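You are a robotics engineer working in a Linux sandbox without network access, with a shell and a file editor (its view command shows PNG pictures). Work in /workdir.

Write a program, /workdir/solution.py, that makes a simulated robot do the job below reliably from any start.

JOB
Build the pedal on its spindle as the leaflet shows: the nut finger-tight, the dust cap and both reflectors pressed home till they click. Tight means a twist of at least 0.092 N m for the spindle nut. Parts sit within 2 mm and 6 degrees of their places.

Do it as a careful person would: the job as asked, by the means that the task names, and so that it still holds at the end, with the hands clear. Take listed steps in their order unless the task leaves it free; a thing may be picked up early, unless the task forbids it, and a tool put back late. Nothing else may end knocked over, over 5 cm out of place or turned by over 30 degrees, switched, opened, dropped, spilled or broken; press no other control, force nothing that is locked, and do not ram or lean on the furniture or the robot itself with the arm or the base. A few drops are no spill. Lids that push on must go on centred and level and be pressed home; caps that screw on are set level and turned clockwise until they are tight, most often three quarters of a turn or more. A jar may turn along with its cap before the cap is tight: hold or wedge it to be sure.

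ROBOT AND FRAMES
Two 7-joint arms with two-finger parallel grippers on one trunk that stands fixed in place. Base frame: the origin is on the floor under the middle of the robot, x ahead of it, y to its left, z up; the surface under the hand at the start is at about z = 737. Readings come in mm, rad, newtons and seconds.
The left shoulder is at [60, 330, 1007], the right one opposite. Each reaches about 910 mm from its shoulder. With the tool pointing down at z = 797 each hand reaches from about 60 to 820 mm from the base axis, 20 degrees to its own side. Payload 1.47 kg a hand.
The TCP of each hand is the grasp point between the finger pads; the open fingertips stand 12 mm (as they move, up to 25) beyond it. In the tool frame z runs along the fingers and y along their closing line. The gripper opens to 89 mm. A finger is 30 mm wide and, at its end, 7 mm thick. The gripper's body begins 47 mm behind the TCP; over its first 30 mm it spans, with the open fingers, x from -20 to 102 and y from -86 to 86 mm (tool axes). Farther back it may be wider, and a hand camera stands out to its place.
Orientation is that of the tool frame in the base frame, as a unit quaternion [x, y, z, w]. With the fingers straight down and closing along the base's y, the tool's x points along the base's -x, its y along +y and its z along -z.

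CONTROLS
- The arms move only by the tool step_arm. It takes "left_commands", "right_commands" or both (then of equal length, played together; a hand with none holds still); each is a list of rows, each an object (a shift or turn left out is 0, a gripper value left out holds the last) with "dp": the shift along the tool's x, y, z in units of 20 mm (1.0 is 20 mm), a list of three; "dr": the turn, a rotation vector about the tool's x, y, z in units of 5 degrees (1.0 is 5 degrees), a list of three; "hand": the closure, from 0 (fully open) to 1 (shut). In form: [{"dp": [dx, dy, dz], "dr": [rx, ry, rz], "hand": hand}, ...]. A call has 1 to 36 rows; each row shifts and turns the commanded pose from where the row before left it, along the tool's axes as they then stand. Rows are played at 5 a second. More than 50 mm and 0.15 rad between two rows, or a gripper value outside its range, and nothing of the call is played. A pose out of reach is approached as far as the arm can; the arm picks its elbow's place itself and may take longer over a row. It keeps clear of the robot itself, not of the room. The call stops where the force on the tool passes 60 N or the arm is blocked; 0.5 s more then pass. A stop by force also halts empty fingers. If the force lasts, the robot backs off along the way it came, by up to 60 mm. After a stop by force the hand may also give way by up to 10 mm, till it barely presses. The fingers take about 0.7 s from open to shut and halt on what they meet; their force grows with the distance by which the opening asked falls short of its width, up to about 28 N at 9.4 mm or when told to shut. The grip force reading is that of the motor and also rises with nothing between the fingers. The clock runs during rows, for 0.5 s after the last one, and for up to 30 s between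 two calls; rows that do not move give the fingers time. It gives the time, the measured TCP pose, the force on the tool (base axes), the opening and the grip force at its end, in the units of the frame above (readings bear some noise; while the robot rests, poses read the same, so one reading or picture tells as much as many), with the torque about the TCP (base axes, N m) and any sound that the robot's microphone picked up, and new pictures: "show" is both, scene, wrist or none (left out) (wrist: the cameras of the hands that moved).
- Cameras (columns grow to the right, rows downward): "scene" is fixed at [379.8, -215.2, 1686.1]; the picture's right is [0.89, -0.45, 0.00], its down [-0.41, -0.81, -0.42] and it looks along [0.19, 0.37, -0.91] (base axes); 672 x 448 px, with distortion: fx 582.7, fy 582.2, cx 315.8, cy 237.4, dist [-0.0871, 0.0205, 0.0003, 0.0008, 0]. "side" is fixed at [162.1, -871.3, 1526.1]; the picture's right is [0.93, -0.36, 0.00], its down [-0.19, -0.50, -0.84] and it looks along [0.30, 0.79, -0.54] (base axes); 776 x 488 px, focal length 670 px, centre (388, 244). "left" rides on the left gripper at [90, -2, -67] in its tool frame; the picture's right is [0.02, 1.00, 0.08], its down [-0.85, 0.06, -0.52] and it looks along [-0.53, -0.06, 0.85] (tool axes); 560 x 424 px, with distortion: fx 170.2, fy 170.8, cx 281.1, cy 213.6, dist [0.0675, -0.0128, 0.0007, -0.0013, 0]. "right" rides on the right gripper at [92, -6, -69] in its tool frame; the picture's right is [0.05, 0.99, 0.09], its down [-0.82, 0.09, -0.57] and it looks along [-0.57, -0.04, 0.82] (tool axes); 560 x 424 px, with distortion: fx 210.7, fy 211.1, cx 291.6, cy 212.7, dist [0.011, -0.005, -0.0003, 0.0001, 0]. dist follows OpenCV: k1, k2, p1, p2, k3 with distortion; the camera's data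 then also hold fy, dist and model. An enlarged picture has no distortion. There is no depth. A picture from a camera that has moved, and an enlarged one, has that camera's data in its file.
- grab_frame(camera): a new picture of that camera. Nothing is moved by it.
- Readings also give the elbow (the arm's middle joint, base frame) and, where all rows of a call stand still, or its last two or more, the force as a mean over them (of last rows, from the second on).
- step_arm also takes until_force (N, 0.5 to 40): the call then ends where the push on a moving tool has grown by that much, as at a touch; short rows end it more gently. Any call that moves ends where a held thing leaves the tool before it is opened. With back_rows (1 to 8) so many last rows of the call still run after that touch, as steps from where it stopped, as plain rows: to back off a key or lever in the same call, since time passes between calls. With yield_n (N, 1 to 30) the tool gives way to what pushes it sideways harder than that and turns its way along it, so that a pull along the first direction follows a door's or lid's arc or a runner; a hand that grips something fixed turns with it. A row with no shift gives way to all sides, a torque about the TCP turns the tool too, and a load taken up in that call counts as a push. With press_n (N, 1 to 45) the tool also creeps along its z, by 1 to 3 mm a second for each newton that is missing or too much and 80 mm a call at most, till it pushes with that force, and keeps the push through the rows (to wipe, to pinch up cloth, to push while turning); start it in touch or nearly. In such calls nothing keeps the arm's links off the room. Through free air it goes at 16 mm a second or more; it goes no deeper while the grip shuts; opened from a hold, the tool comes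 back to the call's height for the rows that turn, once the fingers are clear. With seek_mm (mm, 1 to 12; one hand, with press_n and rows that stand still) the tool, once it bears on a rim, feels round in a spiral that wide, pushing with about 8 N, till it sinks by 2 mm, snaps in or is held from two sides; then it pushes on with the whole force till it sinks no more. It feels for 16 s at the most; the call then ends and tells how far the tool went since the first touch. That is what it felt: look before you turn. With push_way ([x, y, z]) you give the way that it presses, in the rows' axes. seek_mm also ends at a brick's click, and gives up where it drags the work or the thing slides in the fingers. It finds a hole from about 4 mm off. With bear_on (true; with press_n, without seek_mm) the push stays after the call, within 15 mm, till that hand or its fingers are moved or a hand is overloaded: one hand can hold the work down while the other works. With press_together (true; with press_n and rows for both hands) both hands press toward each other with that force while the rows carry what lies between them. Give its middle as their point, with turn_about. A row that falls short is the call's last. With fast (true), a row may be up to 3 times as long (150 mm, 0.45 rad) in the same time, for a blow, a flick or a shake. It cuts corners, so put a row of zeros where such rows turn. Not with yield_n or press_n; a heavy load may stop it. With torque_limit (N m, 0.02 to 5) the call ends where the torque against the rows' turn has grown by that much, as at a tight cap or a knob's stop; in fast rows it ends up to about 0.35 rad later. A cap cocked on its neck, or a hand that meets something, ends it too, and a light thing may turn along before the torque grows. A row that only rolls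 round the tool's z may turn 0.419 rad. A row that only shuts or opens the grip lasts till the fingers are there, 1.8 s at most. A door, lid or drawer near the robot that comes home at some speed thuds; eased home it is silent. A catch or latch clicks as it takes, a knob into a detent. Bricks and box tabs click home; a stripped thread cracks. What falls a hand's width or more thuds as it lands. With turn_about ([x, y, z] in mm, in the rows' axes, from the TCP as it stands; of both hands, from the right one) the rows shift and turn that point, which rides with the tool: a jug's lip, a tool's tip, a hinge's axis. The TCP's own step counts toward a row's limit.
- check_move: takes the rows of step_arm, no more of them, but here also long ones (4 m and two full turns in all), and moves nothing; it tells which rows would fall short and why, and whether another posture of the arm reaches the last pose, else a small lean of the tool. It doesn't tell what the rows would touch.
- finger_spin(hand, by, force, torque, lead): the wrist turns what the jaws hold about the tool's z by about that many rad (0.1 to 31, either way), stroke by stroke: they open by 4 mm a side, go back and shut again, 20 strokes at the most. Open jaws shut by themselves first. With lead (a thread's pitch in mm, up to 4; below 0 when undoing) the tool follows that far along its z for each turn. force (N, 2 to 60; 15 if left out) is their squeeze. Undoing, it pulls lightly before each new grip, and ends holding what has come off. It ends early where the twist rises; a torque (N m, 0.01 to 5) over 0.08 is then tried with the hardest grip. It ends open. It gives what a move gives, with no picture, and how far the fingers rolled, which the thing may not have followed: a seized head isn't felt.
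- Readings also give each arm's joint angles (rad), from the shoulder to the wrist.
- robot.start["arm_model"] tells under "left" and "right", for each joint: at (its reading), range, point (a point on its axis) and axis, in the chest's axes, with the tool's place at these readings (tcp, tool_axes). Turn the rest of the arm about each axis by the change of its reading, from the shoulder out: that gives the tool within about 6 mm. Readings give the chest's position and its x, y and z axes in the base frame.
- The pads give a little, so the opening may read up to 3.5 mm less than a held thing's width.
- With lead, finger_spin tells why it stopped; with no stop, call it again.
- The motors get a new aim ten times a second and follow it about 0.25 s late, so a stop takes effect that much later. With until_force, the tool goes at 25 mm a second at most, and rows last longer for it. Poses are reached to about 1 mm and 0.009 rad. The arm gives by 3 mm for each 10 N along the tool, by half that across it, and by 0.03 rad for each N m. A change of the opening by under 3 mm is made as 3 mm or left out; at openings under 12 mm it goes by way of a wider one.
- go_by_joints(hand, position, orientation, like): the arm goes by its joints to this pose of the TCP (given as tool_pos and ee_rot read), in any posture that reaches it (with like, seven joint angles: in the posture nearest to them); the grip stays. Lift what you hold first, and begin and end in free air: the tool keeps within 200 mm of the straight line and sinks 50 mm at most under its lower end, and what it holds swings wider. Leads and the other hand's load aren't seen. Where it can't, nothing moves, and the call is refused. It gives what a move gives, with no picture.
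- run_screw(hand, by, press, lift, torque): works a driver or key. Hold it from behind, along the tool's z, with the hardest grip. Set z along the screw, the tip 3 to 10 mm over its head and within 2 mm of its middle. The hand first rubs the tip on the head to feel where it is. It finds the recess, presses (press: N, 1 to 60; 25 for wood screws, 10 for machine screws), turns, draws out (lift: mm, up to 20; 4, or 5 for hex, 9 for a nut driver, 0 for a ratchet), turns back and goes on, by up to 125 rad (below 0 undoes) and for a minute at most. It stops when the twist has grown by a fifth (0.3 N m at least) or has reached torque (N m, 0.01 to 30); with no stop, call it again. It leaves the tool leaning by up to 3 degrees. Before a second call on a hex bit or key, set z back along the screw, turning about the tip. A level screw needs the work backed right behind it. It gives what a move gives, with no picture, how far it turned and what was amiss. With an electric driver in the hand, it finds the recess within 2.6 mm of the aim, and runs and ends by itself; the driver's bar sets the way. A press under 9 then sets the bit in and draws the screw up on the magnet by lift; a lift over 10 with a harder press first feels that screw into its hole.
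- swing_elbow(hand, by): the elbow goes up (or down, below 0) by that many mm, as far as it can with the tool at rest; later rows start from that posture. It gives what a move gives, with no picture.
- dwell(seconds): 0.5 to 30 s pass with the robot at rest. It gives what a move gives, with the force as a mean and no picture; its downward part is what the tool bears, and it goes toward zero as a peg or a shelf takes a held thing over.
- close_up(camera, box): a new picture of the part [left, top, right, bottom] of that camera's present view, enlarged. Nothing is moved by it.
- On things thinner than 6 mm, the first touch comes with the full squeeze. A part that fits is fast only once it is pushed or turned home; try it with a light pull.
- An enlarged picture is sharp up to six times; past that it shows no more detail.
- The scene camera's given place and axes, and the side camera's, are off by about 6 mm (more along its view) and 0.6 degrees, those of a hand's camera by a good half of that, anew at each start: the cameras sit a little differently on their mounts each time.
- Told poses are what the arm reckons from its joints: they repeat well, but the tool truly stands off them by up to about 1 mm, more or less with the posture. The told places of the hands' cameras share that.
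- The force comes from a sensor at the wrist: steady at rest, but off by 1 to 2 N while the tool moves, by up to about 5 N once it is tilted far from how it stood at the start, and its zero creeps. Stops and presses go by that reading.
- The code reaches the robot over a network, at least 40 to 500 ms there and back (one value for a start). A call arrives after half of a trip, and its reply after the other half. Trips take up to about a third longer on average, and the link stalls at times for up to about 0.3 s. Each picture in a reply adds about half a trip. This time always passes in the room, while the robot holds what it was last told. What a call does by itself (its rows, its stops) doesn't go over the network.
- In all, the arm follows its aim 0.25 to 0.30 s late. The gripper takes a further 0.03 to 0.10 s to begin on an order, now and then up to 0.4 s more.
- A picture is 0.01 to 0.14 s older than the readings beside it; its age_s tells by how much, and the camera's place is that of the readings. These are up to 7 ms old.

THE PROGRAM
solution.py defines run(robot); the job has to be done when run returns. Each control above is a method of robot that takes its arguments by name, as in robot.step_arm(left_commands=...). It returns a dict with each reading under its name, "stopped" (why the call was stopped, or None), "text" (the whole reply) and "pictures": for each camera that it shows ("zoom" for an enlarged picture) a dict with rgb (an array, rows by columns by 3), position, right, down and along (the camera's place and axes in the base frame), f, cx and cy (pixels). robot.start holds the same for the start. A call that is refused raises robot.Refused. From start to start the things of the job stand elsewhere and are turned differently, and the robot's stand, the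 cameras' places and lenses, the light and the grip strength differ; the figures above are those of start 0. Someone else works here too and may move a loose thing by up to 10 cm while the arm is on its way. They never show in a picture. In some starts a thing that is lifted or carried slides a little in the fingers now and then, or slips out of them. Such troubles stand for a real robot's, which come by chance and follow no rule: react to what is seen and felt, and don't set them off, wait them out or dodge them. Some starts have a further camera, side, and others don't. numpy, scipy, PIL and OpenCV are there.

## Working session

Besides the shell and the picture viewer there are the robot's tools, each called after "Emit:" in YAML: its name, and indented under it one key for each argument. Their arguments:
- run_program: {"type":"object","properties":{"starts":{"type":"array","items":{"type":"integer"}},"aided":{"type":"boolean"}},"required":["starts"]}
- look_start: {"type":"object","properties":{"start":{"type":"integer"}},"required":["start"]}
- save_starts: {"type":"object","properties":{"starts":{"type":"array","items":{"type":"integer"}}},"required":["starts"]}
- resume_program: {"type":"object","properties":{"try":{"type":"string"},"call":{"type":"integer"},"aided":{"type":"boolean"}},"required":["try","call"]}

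Start 0 reads:
time_s: 0.0
left_tool_pos: [408.8, 217.7, 1065.4]
left_ee_rot: [0.0, 1.0, 0.0, 0.0]
left_wrist_force: [0.0, 0.0, 0.0]
left_torque: [0.0, 0.0, 0.0]
left_gripper_width: 88.8
left_grasp_force: 0.0
left_joint angles: [1.232, -0.541, -0.705, 2.121, -0.342, 1.456, -2.498]
left_elbow: [53.0, 451.0, 1279.0]
right_tool_pos: [360.7, -152.2, 1091.1]
right_ee_rot: [-0.001, 1.0, -0.001, 0.0]
right_wrist_force: [0.0, 0.0, 0.0]
right_torque: [0.0, 0.0, 0.0]
right_gripper_width: 88.8
right_grasp_force: 0.1
right_joint angles: [1.07, -0.48, -0.403, 2.098, -0.185, 1.492, -2.421]
right_elbow: [33.9, -421.0, 1289.1]
chest position: [0.1, 0.1, 1007.0]
chest axes: [[1.0, 0.0, 0.0], [0.0, 1.0, 0.0], [0.0, 0.0, 1.0]]
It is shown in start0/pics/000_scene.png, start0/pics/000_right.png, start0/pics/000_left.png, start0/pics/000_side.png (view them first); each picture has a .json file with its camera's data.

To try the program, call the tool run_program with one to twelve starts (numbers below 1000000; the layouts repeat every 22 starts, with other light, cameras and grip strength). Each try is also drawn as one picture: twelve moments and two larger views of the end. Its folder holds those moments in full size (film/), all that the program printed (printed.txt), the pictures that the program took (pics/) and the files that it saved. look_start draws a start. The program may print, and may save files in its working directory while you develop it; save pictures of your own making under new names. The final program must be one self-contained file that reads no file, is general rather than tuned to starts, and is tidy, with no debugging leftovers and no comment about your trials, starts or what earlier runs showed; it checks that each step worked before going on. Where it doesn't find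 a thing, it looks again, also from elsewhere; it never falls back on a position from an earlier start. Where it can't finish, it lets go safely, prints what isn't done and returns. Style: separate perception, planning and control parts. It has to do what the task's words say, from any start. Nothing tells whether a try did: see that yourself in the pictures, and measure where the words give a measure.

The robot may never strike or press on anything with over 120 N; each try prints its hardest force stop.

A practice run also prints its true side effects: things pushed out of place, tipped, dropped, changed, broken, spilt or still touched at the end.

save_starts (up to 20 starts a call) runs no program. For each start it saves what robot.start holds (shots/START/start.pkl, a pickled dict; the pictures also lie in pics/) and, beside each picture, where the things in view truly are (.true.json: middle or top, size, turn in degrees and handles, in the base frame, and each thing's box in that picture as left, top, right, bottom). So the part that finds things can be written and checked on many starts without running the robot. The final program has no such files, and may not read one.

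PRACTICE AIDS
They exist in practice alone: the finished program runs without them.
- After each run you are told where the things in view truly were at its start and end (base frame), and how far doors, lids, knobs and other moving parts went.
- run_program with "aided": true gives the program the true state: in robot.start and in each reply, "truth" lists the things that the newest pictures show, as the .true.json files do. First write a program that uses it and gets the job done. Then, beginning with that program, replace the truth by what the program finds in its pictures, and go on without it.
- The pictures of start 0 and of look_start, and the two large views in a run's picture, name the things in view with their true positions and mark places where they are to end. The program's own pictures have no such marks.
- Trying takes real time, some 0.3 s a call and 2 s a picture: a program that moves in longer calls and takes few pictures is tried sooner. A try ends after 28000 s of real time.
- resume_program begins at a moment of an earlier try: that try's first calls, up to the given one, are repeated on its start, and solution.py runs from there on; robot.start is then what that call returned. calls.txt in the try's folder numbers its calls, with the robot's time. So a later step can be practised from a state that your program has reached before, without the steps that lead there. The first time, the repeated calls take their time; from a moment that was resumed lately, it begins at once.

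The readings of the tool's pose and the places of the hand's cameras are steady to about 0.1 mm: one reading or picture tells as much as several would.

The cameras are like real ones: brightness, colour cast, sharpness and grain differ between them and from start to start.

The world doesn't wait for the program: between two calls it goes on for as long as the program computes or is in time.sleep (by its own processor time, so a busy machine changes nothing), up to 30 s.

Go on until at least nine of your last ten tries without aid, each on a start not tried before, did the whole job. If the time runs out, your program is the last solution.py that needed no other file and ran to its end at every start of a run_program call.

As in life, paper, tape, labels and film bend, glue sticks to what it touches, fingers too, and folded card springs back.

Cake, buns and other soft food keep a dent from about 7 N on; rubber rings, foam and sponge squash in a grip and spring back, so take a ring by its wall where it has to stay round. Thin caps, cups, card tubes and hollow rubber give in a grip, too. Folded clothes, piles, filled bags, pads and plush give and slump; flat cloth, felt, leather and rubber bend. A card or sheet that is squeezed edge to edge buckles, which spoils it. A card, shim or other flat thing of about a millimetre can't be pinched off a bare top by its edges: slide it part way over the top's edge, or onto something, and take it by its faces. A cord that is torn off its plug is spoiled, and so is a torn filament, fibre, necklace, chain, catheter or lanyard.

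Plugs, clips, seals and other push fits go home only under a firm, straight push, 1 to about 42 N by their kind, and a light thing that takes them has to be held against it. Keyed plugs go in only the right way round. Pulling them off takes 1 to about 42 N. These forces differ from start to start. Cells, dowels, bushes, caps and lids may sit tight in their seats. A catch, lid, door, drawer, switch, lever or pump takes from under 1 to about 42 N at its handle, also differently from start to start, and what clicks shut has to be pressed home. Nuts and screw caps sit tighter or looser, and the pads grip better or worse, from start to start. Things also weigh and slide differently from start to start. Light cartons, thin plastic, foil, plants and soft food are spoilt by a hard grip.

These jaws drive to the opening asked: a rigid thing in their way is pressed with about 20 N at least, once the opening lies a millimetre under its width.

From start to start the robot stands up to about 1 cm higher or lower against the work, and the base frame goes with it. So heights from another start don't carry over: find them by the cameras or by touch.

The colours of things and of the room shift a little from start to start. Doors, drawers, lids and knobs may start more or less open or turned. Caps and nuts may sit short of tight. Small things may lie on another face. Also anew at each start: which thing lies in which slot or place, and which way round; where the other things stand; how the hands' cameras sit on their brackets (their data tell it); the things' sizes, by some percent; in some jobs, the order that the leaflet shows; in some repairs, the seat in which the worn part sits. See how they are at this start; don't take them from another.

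```bash
cd /workdir; ls -laR . | head -50; cat start0/pics/*.json; nproc; python3 -c "import cv2,scipy,numpy;print(cv2.__version__,scipy.__version__,numpy.__version__)"
```

```text
.:
total 16
drwxr-xr-x  4 agent agent 4096 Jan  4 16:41 .
drwxr-xr-x 22 root  root  4096 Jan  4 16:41 ..
drwxr-xr-x  2 agent agent 4096 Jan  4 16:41 pics
drwxr-xr-x  3 agent agent 4096 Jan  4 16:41 start0

./pics:
total 8
drwxr-xr-x 2 agent agent 4096 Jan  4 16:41 .
drwxr-xr-x 4 agent agent 4096 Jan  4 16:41 ..

./start0:
total 12
drwxr-xr-x 3 agent agent 4096 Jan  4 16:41 .
drwxr-xr-x 4 agent agent 4096 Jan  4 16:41 ..
drwxr-xr-x 2 agent agent 4096 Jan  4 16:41 pics

./start0/pics:
total 1336
drwxr-xr-x 2 agent agent   4096 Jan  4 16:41 .
drwxr-xr-x 3 agent agent   4096 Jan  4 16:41 ..
-rw-r--r-- 1 agent agent    276 Jan  1  1970 000_left.json
-rw-r--r-- 1 agent agent 264671 Jan  1  1970 000_left.png
-rw-r--r-- 1 agent agent    275 Jan  1  1970 000_right.json
-rw-r--r-- 1 agent agent 262909 Jan  1  1970 000_right.png
-rw-r--r-- 1 agent agent    272 Jan  1  1970 000_scene.json
-rw-r--r-- 1 agent agent 371769 Jan  1  1970 000_scene.png
-rw-r--r-- 1 agent agent    196 Jan  1  1970 000_side.json
-rw-r--r-- 1 agent agent 434553 Jan  1  1970 000_side.png
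{"position": [318.6, 215.3, 1131.7], "right": [-0.0159, 0.9966, -0.081], "down": [0.8503, 0.0561, 0.5234], "along": [0.5262, -0.0606, -0.8482], "f": 170.2, "cx": 281.1, "cy": 213.6, "fy": 170.8, "dist": [0.0675, -0.0128, 0.0007, -0.0013, 0], "model": "radial", "age_s": 0.026}{"position": [269.4, -157.5, 1160.8], "right": [-0.0526, 0.9944, -0.092], "down": [0.8174, 0.0958, 0.5679], "along": [0.5736, -0.0454, -0.8179], "f": 210.7, "cx": 291.6, "cy": 212.7, "fy": 211.1, "dist": [0.011, -0.005, -0.0003, 0.0001, 0], "model": "radial", "age_s": 0.044}{"position": [379.8, -215.2, 1686.1], "right": [0.894, -0.4481, 0.0], "down": [-0.407, -0.812, -0.4183], "along": [0.1874, 0.3739, -0.9083], "f": 582.7, "cx": 315.8, "cy": 237.4, "fy": 582.2, "dist": [-0.0871, 0.0205, 0.0003, 0.0008, 0], "model": "radial", "age_s": 0.103}{"position": [162.1, -871.3, 1526.1], "right": [0.9336, -0.3584, 0.0], "down": [-0.1935, -0.504, -0.8417], "along": [0.3017, 0.7858, -0.5399], "f": 670.4, "cx": 388.0, "cy": 244.0, "age_s": 0.063}2
4.12.0 1.16.1 2.3.5
```

View /workdir/start0/pics/000_scene.png

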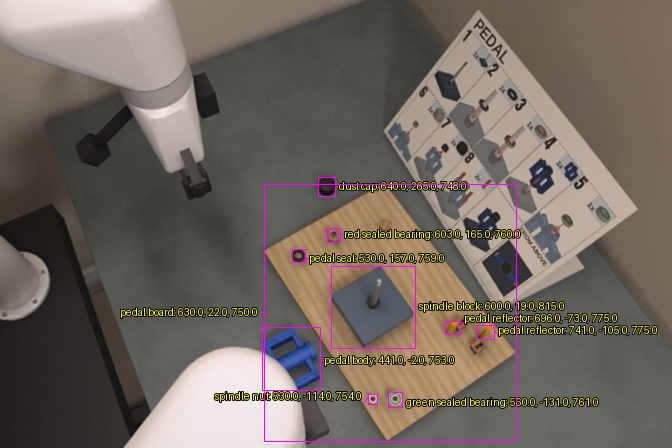

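View /workdir/start0/pics/000_right.png

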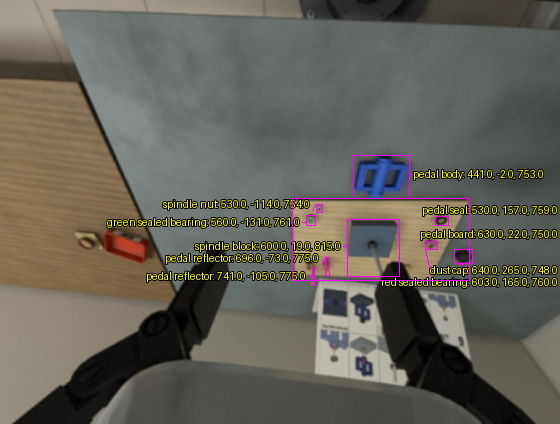

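View /workdir/start0/pics/000_left.png

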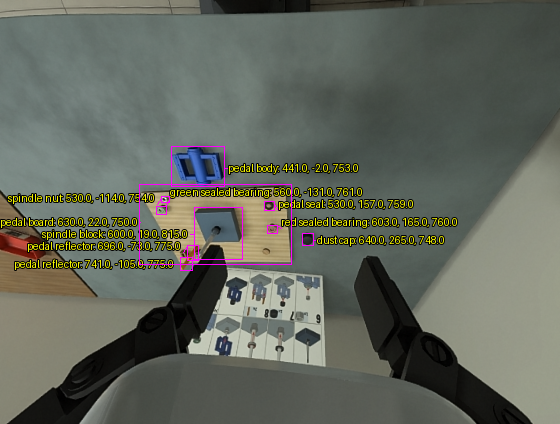

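View /workdir/start0/pics/000_side.png

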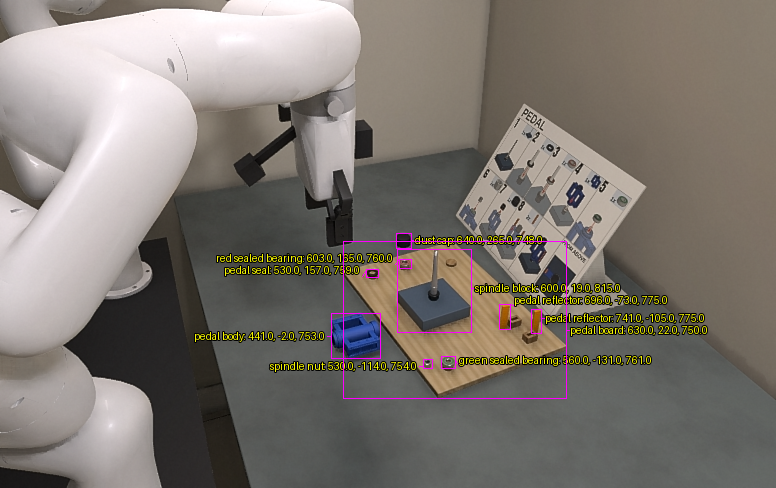

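Emit:
save_starts:
  starts: [0,1,2,3,4,5,6,7,8,9,10,11,12,13,14,15,16,17,18,19]

```text
shots/0: start.pkl, pics/000_scene.true.json, pics/000_right.true.json, pics/000_left.true.json, pics/000_side.true.json
shots/1: start.pkl, pics/000_scene.true.json, pics/000_right.true.json, pics/000_left.true.json, pics/000_side.true.json
shots/2: start.pkl, pics/000_scene.true.json, pics/000_right.true.json, pics/000_left.true.json, pics/000_side.true.json
shots/3: start.pkl, pics/000_scene.true.json, pics/000_right.true.json, pics/000_left.true.json, pics/000_side.true.json
shots/4: start.pkl, pics/000_scene.true.json, pics/000_right.true.json, pics/000_left.true.json, pics/000_side.true.json
shots/5: start.pkl, pics/000_scene.true.json, pics/000_right.true.json, pics/000_left.true.json, pics/000_side.true.json
shots/6: start.pkl, pics/000_scene.true.json, pics/000_right.true.json, pics/000_left.true.json, pics/000_side.true.json
shots/7: start.pkl, pics/000_scene.true.json, pics/000_right.true.json, pics/000_left.true.json, pics/000_side.true.json
shots/8: start.pkl, pics/000_scene.true.json, pics/000_right.true.json, pics/000_left.true.json, pics/000_side.true.json
shots/9: start.pkl, pics/000_scene.true.json, pics/000_right.true.json, pics/000_left.true.json, pics/000_side.true.json
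shots/10: start.pkl, pics/000_scene.true.json, pics/000_right.true.json, pics/000_left.true.json, pics/000_side.true.json
shots/11: start.pkl, pics/000_scene.true.json, pics/000_right.true.json, pics/000_left.true.json, pics/000_side.true.json
shots/12: start.pkl, pics/000_scene.true.json, pics/000_right.true.json, pics/000_left.true.json, pics/000_side.true.json
shots/13: start.pkl, pics/000_scene.true.json, pics/000_right.true.json, pics/000_left.true.json, pics/000_side.true.json
shots/14: start.pkl, pics/000_scene.true.json, pics/000_right.true.json, pics/000_left.true.json, pics/000_side.true.json
shots/15: start.pkl, pics/000_scene.true.json, pics/000_right.true.json, pics/000_left.true.json, pics/000_side.true.json
shots/16: start.pkl, pics/000_scene.true.json, pics/000_right.true.json, pics/000_left.true.json, pics/000_side.true.json
shots/17: start.pkl, pics/000_scene.true.json, pics/000_right.true.json, pics/000_left.true.json, pics/000_side.true.json
shots/18: start.pkl, pics/000_scene.true.json, pics/000_right.true.json, pics/000_left.true.json, pics/000_side.true.json
shots/19: start.pkl, pics/000_scene.true.json, pics/000_right.true.json, pics/000_left.true.json, pics/000_side.true.json
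```

```bash
cd /workdir; cat > solution.py <<'EOF'
import numpy as np, pickle
from PIL import Image
def run(robot):
    s=robot.start
    print({k:v for k,v in s.items() if k not in('pictures',)})
    n=0
    for cam,box in [('scene',[380,0,640,300]),('side',[450,95,650,300]),('scene',[420,10,540,130]),('scene',[450,90,570,210]),('scene',[520,140,640,260]),('scene',[380,80,500,200]),('scene',[440,180,560,300]),
      ('side',[390,235,490,335]),('side',[320,300,400,370]),('side',[485,290,555,350]),('side',[355,225,425,285]),('side',[405,335,470,385]),
      ('scene',[320,255,430,360]),('scene',[250,320,335,400]),('scene',[430,300,510,365]),('scene',[280,170,360,270]),('scene',[350,375,420,425])]:
        r=robot.close_up(camera=cam,box=box)
        p=r['pictures']['zoom']
        print({k:v for k,v in p.items() if k!='rgb'},p['rgb'].shape, r['text'])
        Image.fromarray(p['rgb']).save(f'z{n}.png'); n+=1
EOF
```

```text
(no output)
```

Emit:
run_program:
  starts: [0]
  aided: true

```text
start 0: the program ran to its end; ended at 5 s after 17 calls; force stops 0; side effects: none; picture: runs/002_start0/film.png
truly, at the start (base frame, mm): pedal seal middle [530.0, 157.0, 759.0], turned 93.0 degrees; red sealed bearing middle [603.0, 165.0, 760.0], turned 95.0 degrees; pedal body middle [441.0, -2.0, 753.0], turned -88.0 degrees; green sealed bearing middle [560.0, -131.0, 761.0], turned 94.0 degrees; spindle nut middle [530.0, -114.0, 754.0], turned -59.0 degrees; dust cap middle [640.0, 265.0, 748.0], turned -144.0 degrees; pedal reflector middle [696.0, -73.0, 775.0], turned 80.0 degrees; pedal reflector middle [741.0, -105.0, 775.0], turned -92.0 degrees; spindle block middle [600.0, 19.0, 815.0], turned -84.0 degrees; pedal board middle [630.0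, 22.0, 750.0], turned -84.0 degrees
truly, at the end (base frame, mm): pedal seal middle [530.0, 157.0, 759.0], turned 93.0 degrees; red sealed bearing middle [603.0, 165.0, 760.0], turned 95.0 degrees; pedal body middle [441.0, -2.0, 753.0], turned -88.0 degrees; green sealed bearing middle [560.0, -131.0, 761.0], turned 94.0 degrees; spindle nut middle [530.0, -114.0, 754.0], turned -59.0 degrees; dust cap middle [640.0, 265.0, 748.0], turned -144.0 degrees; pedal reflector middle [696.0, -73.0, 775.0], turned 80.0 degrees; pedal reflector middle [741.0, -105.0, 775.0], turned -92.0 degrees; spindle block middle [600.0, 19.0, 815.0], turned -84.0 degrees; pedal board middle [630.0, 22.0, 750.0], turned -84.0 degrees
858, -0.5399]), 'f': 4673.5, 'cx': 583.2, 'cy': -390.4, 'age_s': 0.056} (488, 776, 3) 6.97 times; it has an f, cx and cy of its own
{'position': array([ 162.1, -871.3, 1526.1]), 'right': array([ 0.9336, -0.3584,  0.    ]), 'down': array([-0.1935, -0.504 , -0.8417]), 'along': array([ 0.3017,  0.7858, -0.5399]), 'f': 5452.5, 'cx': -685.6, 'cy': -374.1, 'age_s': 0.044} (488, 776, 3) 8.13 times; it has an f, cx and cy of its own
{'position': array([ 162.1, -871.3, 1526.1]), 'right': array([ 0.9336, -0.3584,  0.    ]), 'down': array([-0.1935, -0.504 , -0.8417]), 'along': array([ 0.3017,  0.7858, -0.5399]), 'f': 5452.5, 'cx': 371.7, 'cy': 154.5, 'age_s': 0.051} (488, 776, 3) 8.13 times; it has an f, cx and cy of its own
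{'position': array([ 162.1, -871.3, 1526.1]), 'right': array([ 0.9336, -0.3584,  0.    ]), 'down': array([-0.1935, -0.504 , -0.8417]), 'along': array([ 0.3017,  0.7858, -0.5399]), 'f': 6543.0, 'cx': -95.1, 'cy': -888.2, 'age_s': 0.048} (488, 776, 3) 9.76 times; it has an f, cx and cy of its own
{'position': array([ 379.8, -215.2, 1686.1]), 'right': array([ 0.894 , -0.4481,  0.    ]), 'down': array([-0.407 , -0.812 , -0.4183]), 'along': array([ 0.1874,  0.3739, -0.9083]), 'f': 2464.7, 'cx': 83.9, 'cy': -74.6, 'age_s': 0.094} (448, 672, 3) 4.23 times; it has an f, cx and cy of its own
{'position': array([ 379.8, -215.2, 1686.1]), 'right': array([ 0.894 , -0.4481,  0.    ]), 'down': array([-0.407 , -0.812 , -0.4183]), 'along': array([ 0.1874,  0.3739, -0.9083]), 'f': 3213.1, 'cx': 465.5, 'cy': -456.5, 'age_s': 0.071} (448, 672, 3) 5.51 times; it has an f, cx and cy of its own
{'position': array([ 379.8, -215.2, 1686.1]), 'right': array([ 0.894 , -0.4481,  0.    ]), 'down': array([-0.407 , -0.812 , -0.4183]), 'along': array([ 0.1874,  0.3739, -0.9083]), 'f': 3931.0, 'cx': -713.9, 'cy': -424.6, 'age_s': 0.085} (448, 672, 3) 6.75 times; it has an f, cx and cy of its own
{'position': array([ 379.8, -215.2, 1686.1]), 'right': array([ 0.894 , -0.4481,  0.    ]), 'down': array([-0.407 , -0.812 , -0.4183]), 'along': array([ 0.1874,  0.3739, -0.9083]), 'f': 2605.4, 'cx': 317.1, 'cy': 302.1, 'age_s': 0.052} (448, 672, 3) 4.47 times; it has an f, cx and cy of its own
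{'position': array([ 379.8, -215.2, 1686.1]), 'right': array([ 0.894 , -0.4481,  0.    ]), 'down': array([-0.407 , -0.812 , -0.4183]), 'along': array([ 0.1874,  0.3739, -0.9083]), 'f': 5070.6, 'cx': -271.5, 'cy': -1204.1, 'age_s': 0.066} (448, 672, 3) 8.70 times; it has an f, cx and cy of its own
```

```bash
cd /workdir; ls runs/* runs/*/pics; head -c 9000 runs/002_start0/printed.txt; echo; cat shots/0/pics/000_scene.true.json
```

```text
runs/002_start0:
calls.txt
film
film.png
pics
printed.txt
solution.py
z0.png
z1.png
z10.png
z11.png
z12.png
z13.png
z14.png
z15.png
z16.png
z2.png
z3.png
z4.png
z5.png
z6.png
z7.png
z8.png
z9.png

runs/002_start0/pics:
000_left.json
000_left.png
000_right.json
000_right.png
000_scene.json
000_scene.png
000_side.json
000_side.png
001_zoom.json
001_zoom.png
002_zoom.json
002_zoom.png
003_zoom.json
003_zoom.png
004_zoom.json
004_zoom.png
005_zoom.json
005_zoom.png
006_zoom.json
006_zoom.png
007_zoom.json
007_zoom.png
008_zoom.json
008_zoom.png
009_zoom.json
009_zoom.png
010_zoom.json
010_zoom.png
011_zoom.json
011_zoom.png
012_zoom.json
012_zoom.png
013_zoom.json
013_zoom.png
014_zoom.json
014_zoom.png
015_zoom.json
015_zoom.png
016_zoom.json
016_zoom.png
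017_zoom.json
017_zoom.png
{'stopped': None, 'text': 'time_s: 0.0\nleft_tool_pos: [408.8, 217.7, 1065.4]\nleft_ee_rot: [0.0, 1.0, 0.0, 0.0]\nleft_wrist_force: [0.0, 0.0, 0.0]\nleft_torque: [0.0, 0.0, 0.0]\nleft_gripper_width: 88.8\nleft_grasp_force: 0.0\nleft_joint angles: [1.232, -0.541, -0.705, 2.121, -0.342, 1.456, -2.498]\nleft_elbow: [53.0, 451.0, 1279.0]\nright_tool_pos: [360.7, -152.2, 1091.1]\nright_ee_rot: [-0.001, 1.0, -0.001, 0.0]\nright_wrist_force: [0.0, 0.0, 0.0]\nright_torque: [0.0, 0.0, 0.0]\nright_gripper_width: 88.8\nright_grasp_force: 0.1\nright_joint angles: [1.07, -0.48, -0.403, 2.098, -0.185, 1.492, -2.421]\nright_elbow: [33.9, -421.0, 1289.1]\nchest position: [0.1, 0.1, 1007.0]\nchest axes: [[1.0, 0.0, 0.0], [0.0, 1.0, 0.0], [0.0, 0.0, 1.0]]', 'time_s': 0.0, 'left_tool_pos': [408.8, 217.7, 1065.4], 'left_ee_rot': [0.0, 1.0, 0.0, 0.0], 'left_wrist_force': [0.0, 0.0, 0.0], 'left_torque': [0.0, 0.0, 0.0], 'left_gripper_width': 88.8, 'left_grasp_force': 0.0, 'left_joint angles': [1.232, -0.541, -0.705, 2.121, -0.342, 1.456, -2.498], 'left_elbow': [53.0, 451.0, 1279.0], 'right_tool_pos': [360.7, -152.2, 1091.1], 'right_ee_rot': [-0.001, 1.0, -0.001, 0.0], 'right_wrist_force': [0.0, 0.0, 0.0], 'right_torque': [0.0, 0.0, 0.0], 'right_gripper_width': 88.8, 'right_grasp_force': 0.1, 'right_joint angles': [1.07, -0.48, -0.403, 2.098, -0.185, 1.492, -2.421], 'right_elbow': [33.9, -421.0, 1289.1], 'chest position': [0.1, 0.1, 1007.0], 'chest axes': [[1.0, 0.0, 0.0], [0.0, 1.0, 0.0], [0.0, 0.0, 1.0]], 'truth': [{'name': 'pedal seal', 'centre': [530.0, 157.0, 759.0], 'size': [24.0, 24.0, 4.0], 'yaw': 93.0, 'tilt': 0, 'foot_top_z': [757.0, 761.0]}, {'name': 'red sealed bearing', 'centre': [603.0, 165.0, 760.0], 'size': [24.0, 24.0, 6.0], 'yaw': 95.0, 'tilt': 0, 'foot_top_z':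 [757.0, 763.0]}, {'name': 'pedal body', 'centre': [441.0, -2.0, 753.0], 'size': [92.0, 32.0, 82.0], 'yaw': -88.0, 'tilt': 90, 'foot_top_z': [732.0, 774.0]}, {'name': 'green sealed bearing', 'centre': [560.0, -131.0, 761.0], 'size': [22.0, 22.0, 7.0], 'yaw': 94.0, 'tilt': 0, 'foot_top_z': [757.0, 764.0]}, {'name': 'spindle nut', 'centre': [530.0, -114.0, 754.0], 'size': [15.0, 13.0, 9.0], 'yaw': -59.0, 'tilt': 0, 'foot_top_z': [749.0, 758.0]}, {'name': 'dust cap', 'centre': [640.0, 265.0, 748.0], 'size': [32.0, 32.0, 21.0], 'yaw': -144.0, 'tilt': 0, 'foot_top_z': [737.0, 758.0]}, {'name': 'pedal reflector', 'centre': [696.0, -73.0, 775.0], 'size': [5.0, 13.0, 52.0], 'yaw': 80.0, 'tilt': 0, 'foot_top_z': [749.0, 801.0]}, {'name': 'pedal reflector', 'centre': [741.0, -105.0, 775.0], 'size': [5.0, 13.0, 52.0], 'yaw': -92.0, 'tilt': 0, 'foot_top_z': [749.0, 801.0]}, {'name': 'spindle block', 'centre': [600.0, 19.0, 815.0], 'size': [100.0, 100.0, 133.0], 'yaw': -84.0, 'tilt': 0, 'foot_top_z': [749.0, 882.0]}, {'name': 'pedal board', 'centre': [630.0, 22.0, 750.0], 'size': [379.0, 259.0, 26.0], 'yaw': -84.0, 'tilt': 0, 'foot_top_z': [737.0, 763.0]}], 'arm_model': {'left': {'at': [1.23238, -0.54158, -0.70494, 2.12145, -0.34243, 1.4563, -2.49774], 'range': [[-3.05433, 3.05433], [-2.02458, 2.05949], [-3.05433, 3.05433], [-0.05236, 3.15905], [-3.05433, 3.05433], [-1.65806, 3.10669], [-3.05433, 3.05433]], 'point': [[60.0, 330.0, 0.0], [60.0, 330.0, 0.0], [9.9, 472.5, 251.1], [53.3, 451.4, 271.7], [347.9, 263.2, 305.2], [347.9, 263.2, 305.2], [408.7, 217.6, 208.3]], 'axis': [[0.0, 0.0, -1.0], [0.9433, 0.332, 0.0], [0.1711, -0.4862, -0.8569], [0.5342, 0.7766, -0.334], [-0.795, 0.5958, 0.1138], [0.5996, 0.8003, -0.0004], [-0.0001, 0.0005, 1.0]], 'slides': [False, False, False, False,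 False, False, False], 'tcp': [408.7, 217.5, 58.5], 'tool_axes': [[-1.0, -0.0008, -0.0001], [-0.0008, 1.0, -0.0005], [0.0001, -0.0005, -1.0]]}, 'right': {'at': [1.07006, -0.48084, -0.40404, 2.09858, -0.18413, 1.49226, -2.42025], 'range': [[-3.05433, 3.05433], [-2.02458, 2.05949], [-3.05433, 3.05433], [-0.05236, 3.15905], [-3.05433, 3.05433], [-1.65806, 3.10669], [-3.05433, 3.05433]], 'point': [[60.0, -330.0, 0.0], [60.0, -330.0, 0.0], [-5.0, -448.9, 259.8], [33.6, -421.2, 282.1], [303.6, -202.1, 330.9], [303.6, -202.1, 330.9], [360.6, -151.9, 233.9]], 'axis': [[0.0, 0.0, 1.0], [-0.8773, 0.48, 0.0], [-0.222, -0.4057, 0.8866], [-0.6393, 0.7472, 0.1818], [0.7478, 0.6592, -0.0792], [-0.6613, 0.7501, -0.0008], [-0.0001, -0.0011, -1.0]], 'slides': [False, False, False, False, False, False, False], 'tcp': [360.6, -152.1, 84.1], 'tool_axes': [[-1.0, -0.0011, 0.0001], [-0.0011, 1.0, -0.0011], [-0.0001, -0.0011, -1.0]]}}}
{'position': array([ 379.8, -215.2, 1686.1]), 'right': array([ 0.894 , -0.4481,  0.    ]), 'down': array([-0.407 , -0.812 , -0.4183]), 'along': array([ 0.1874,  0.3739, -0.9083]), 'f': 838.1, 'cx': 132.0, 'cy': 355.5, 'age_s': 0.05} (448, 672, 3) 1.44 times; it has an f, cx and cy of its own
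{'position': array([ 162.1, -871.3, 1526.1]), 'right': array([ 0.9336, -0.3584,  0.    ]), 'down': array([-0.1935, -0.504 , -0.8417]), 'along': array([ 0.3017,  0.7858, -0.5399]), 'f': 1595.8, 'cx': 2.4, 'cy': 354.7, 'age_s': 0.09} (488, 776, 3) 2.38 times; it has an f, cx and cy of its own
{'position': array([ 379.8, -215.2, 1686.1]), 'right': array([ 0.894 , -0.4481,  0.    ]), 'down': array([-0.407 , -0.812 , -0.4183]), 'along': array([ 0.1874,  0.3739, -0.9083]), 'f': 2081.8, 'cx': -261.7, 'cy': 834.0, 'age_s': 0.04} (448, 672, 3) 3.57 times; it has an f, cx and cy of its own
{'position': array([ 379.8, -215.2, 1686.1]), 'right': array([ 0.894 , -0.4481,  0.    ]), 'down': array([-0.407 , -0.812 , -0.4183]), 'along': array([ 0.1874,  0.3739, -0.9083]), 'f': 2118.0, 'cx': -380.7, 'cy': 548.0, 'age_s': 0.064} (448, 672, 3) 3.63 times; it has an f, cx and cy of its own
{'position': array([ 379.8, -215.2, 1686.1]), 'right': array([ 0.894 , -0.4481,  0.    ]), 'down': array([-0.407 , -0.812 , -0.4183]), 'along': array([ 0.1874,  0.3739, -0.9083]), 'f': 2115.0, 'cx': -643.0, 'cy': 363.9, 'age_s': 0.078} (448, 672, 3) 3.63 times; it has an f, cx and cy of its own
{'position': array([ 379.8, -215.2, 1686.1]), 'right': array([ 0.894 , -0.4481,  0.    ]), 'down': array([-0.407 , -0.812 , -0.4183]), 'along': array([ 0.1874,  0.3739, -0.9083]), 'f': 2131.9, 'cx': -123.4, 'cy': 584.9, 'age_s': 0.081} (448, 672, 3) 3.66 times; it has an f, cx and cy of its own
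{'position': array([ 379.8, -215.2, 1686.1]), 'right': array([ 0.894 , -0.4481,  0.    ]), 'down': array([-0.407 , -0.812 , -0.4183]), 'along': array([ 0.1874,  0.3739, -0.9083]), 'f': 2141.3, 'cx': -348.4, 'cy': 214.4, 'age_s': 0.085} (448, 672, 3) 3.67 times; it has an f, cx and cy of its own
{'position': array([ 162.1, -871.3, 1526.1]), 'right': array([ 0.9336, -0.3584,  0.    ]), 'down': array([-0.1935, -0.504 , -0.8417]), 'along': array([ 0.3017,  0.7858, -0.5399]), 'f': 3271.5, 'cx': 134.2, 'cy': 43.9, 'age_s': 0.059} (488, 776, 3) 4.88 times; it has an f, cx and cy of its own
{'position': array([ 162.1, -871.3, 1526.1]), 'right': array([ 0.9336, -0.3584,  0.    ]), 'down': array([-0.1935, -0.504 , -0.8417]), 'along': array([ 0.3017,  0.7858, -0.5399]), 'f': 4673.5, 'cx': 583.2, 'cy': -390.4, 'age_s': 0.056} (488, 776, 3) 6.97 times; it has an f, cx and cy of its own
{'position': array([ 162.1, -871.3, 1526.1]), 'right': array([ 0.9336, -0.3584,  0.    ]), 'down': array([-0.1935, -0.504 , -0.8417]), 'along': array([ 0.3017,  0.7858, -0.5399]), 'f': 5452.5, 'cx': -685.6, 'cy': -374.1, 'age_s': 0.044} (488, 776, 3) 8.13 times; it has an f, cx and cy of its own
{'position': array([ 162.1, -871.3, 1526.1]), 'right': array([ 0.9336, -0.3584,  0.    ]), 'down': array([-0.1935, -0.504 , -0.8417]), 'along': array([ 0.3017,  0.7858, -0.5399]), 'f': 5452.5, 'cx': 371.7, 'cy': 154.5, 'age_s': 0.051} (488, 776, 3) 8.13 times; it has an f, cx and cy of its own
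{'position': array([ 162.1, -871.3, 1526.1]), 'right': array([ 0.9336, -0.3584,  0.    ]), 'down': array([-0.1935, -0.504 , -0.8417]), 'along': array([ 0.3017,  0.7858, -0.5399]), 'f': 6543.0, 'cx': -95.1, 'cy': -888.2, 'age_s': 0.048} (488, 776, 3) 9.76 times; it has an f, cx and cy of its own
{'position': array([ 379.8, -215.2, 1686.1]), 'right': array([ 0.894 , -0.4481,  0.    ]), 'down': array([-0.407 , -0.812 , -0.4183]), 'along': array([ 0.1874,  0.3739, -0.9083]), 'f': 2464.7, 'cx': 83.9, 'cy': -74.6, 'age_s': 0.094} (448, 672, 3) 4.23 times; it has an f, cx and cy of its own
{'position': array([ 379.8, -215.2, 1686.1]), 'right': array([ 0.894 , -0.4481,  0.    ]), 'down': array([-0.407 , -0.812 , -0.4183]), 'along': array([ 0.1874,  0.3739, -0.9083]), 'f': 3213.1, 'cx': 465.5, 'cy': -456.5, 'age_s': 0.071} (448, 672, 3) 5.51 times; it has an f, cx and cy of its own
{'position': array([ 379.8, -215.2, 1686.1]), 'right': array([ 0.894 , -0.4481,  0.    ]), 'down': array([-0.407 , -0.812 , -0.4183]), 'along': array([ 0.1874,  0.3739, -0.9083]), 'f': 3931.0, 'cx': -713.9, 'cy': -424.6, 'age_s': 0.085} (448, 672, 3) 6.75 times; it has an f, cx and cy of its own
{'position': array([ 379.8, -215.2, 1686.1]), 'right': arra
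{"time_s": 0.0, "things": [{"name": "pedal seal", "centre": [530.0, 157.0, 759.0], "size": [24.0, 24.0, 4.0], "yaw": 93.0, "tilt": 0, "foot_top_z": [757.0, 761.0], "box": [292, 249, 305, 262]}, {"name": "red sealed bearing", "centre": [603.0, 165.0, 760.0], "size": [24.0, 24.0, 6.0], "yaw": 95.0, "tilt": 0, "foot_top_z": [757.0, 763.0], "box": [327, 228, 340, 242]}, {"name": "pedal body", "centre": [441.0, -2.0, 753.0], "size": [92.0, 32.0, 82.0], "yaw": -88.0, "tilt": 90, "foot_top_z": [732.0, 774.0], "box": [262, 327, 320, 390]}, {"name": "green sealed bearing", "centre": [560.0, -131.0, 761.0], "size": [22.0, 22.0, 7.0], "yaw": 94.0, "tilt": 0, "foot_top_z": [757.0, 764.0], "box": [388, 392, 402, 407]}, {"name": "spindle nut", "centre": [530.0, -114.0, 754.0], "size": [15.0, 13.0, 9.0], "yaw": -59.0, "tilt": 0, "foot_top_z": [749.0, 758.0], "box": [368, 394, 377, 404]}, {"name": "dust cap", "centre": [640.0, 265.0, 748.0], "size": [32.0, 32.0, 21.0], "yaw": -144.0, "tilt": 0, "foot_top_z": [737.0, 758.0], "box": [318, 177, 335, 196]}, {"name": "pedal reflector", "centre": [696.0, -73.0, 775.0], "size": [5.0, 13.0, 52.0], "yaw": 80.0, "tilt": 0, "foot_top_z": [749.0, 801.0], "box": [445, 321, 460, 334]}, {"name": "pedal reflector", "centre": [741.0, -105.0, 775.0], "size": [5.0, 13.0, 52.0], "yaw": -92.0, "tilt": 0, "foot_top_z": [749.0, 801.0], "box": [477, 325, 494, 339]}, {"name": "spindle block", "centre": [600.0, 19.0, 815.0], "size": [100.0, 100.0, 133.0], "yaw": -84.0, "tilt": 0, "foot_top_z": [749.0, 882.0], "box": [331, 266, 415, 348]}, {"name": "pedal board", "centre": [630.0, 22.0, 750.0], "size": [379.0, 259.0, 26.0], "yaw": -84.0, "tilt": 0, "foot_top_z": [737.0, 763.0], "box": [264, 184, 516, 441]}]}
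```

View /workdir/runs/002_start0/z1.png

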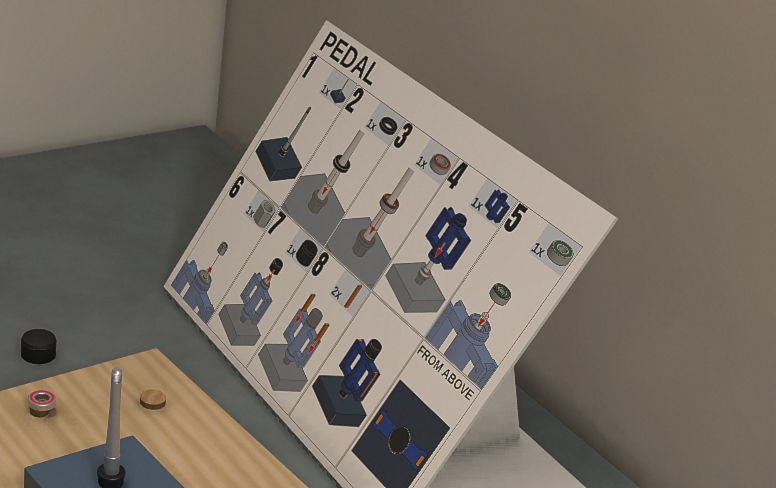

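```bash
cd /workdir; mkdir -p tools; cat > tools/mont.py <<'EOF'
import sys
from PIL import Image, ImageDraw
# usage: mont.py out cols width files...
out=sys.argv[1]; cols=int(sys.argv[2]); w=int(sys.argv[3]); fs=sys.argv[4:]
ims=[Image.open(f).convert('RGB') for f in fs]
ims=[i.resize((w,int(i.height*w/i.width)),Image.LANCZOS) for i in ims]
h=max(i.height for i in ims); rows=(len(ims)+cols-1)//cols
M=Image.new('RGB',(cols*w,rows*h))
for k,i in enumerate(ims):
    d=ImageDraw.Draw(i); p=fs[k].split('/'); d.text((3,3),'/'.join(p[1:2]+p[-1:]),fill=(255,255,0))
    M.paste(i,((k%cols)*w,(k//cols)*h))
M.save(out)
EOF
python3 tools/mont.py /tmp/m.png 2 776 runs/002_start0/z{7,8,9,10,11,13}.png
```

```text
(no output)
```

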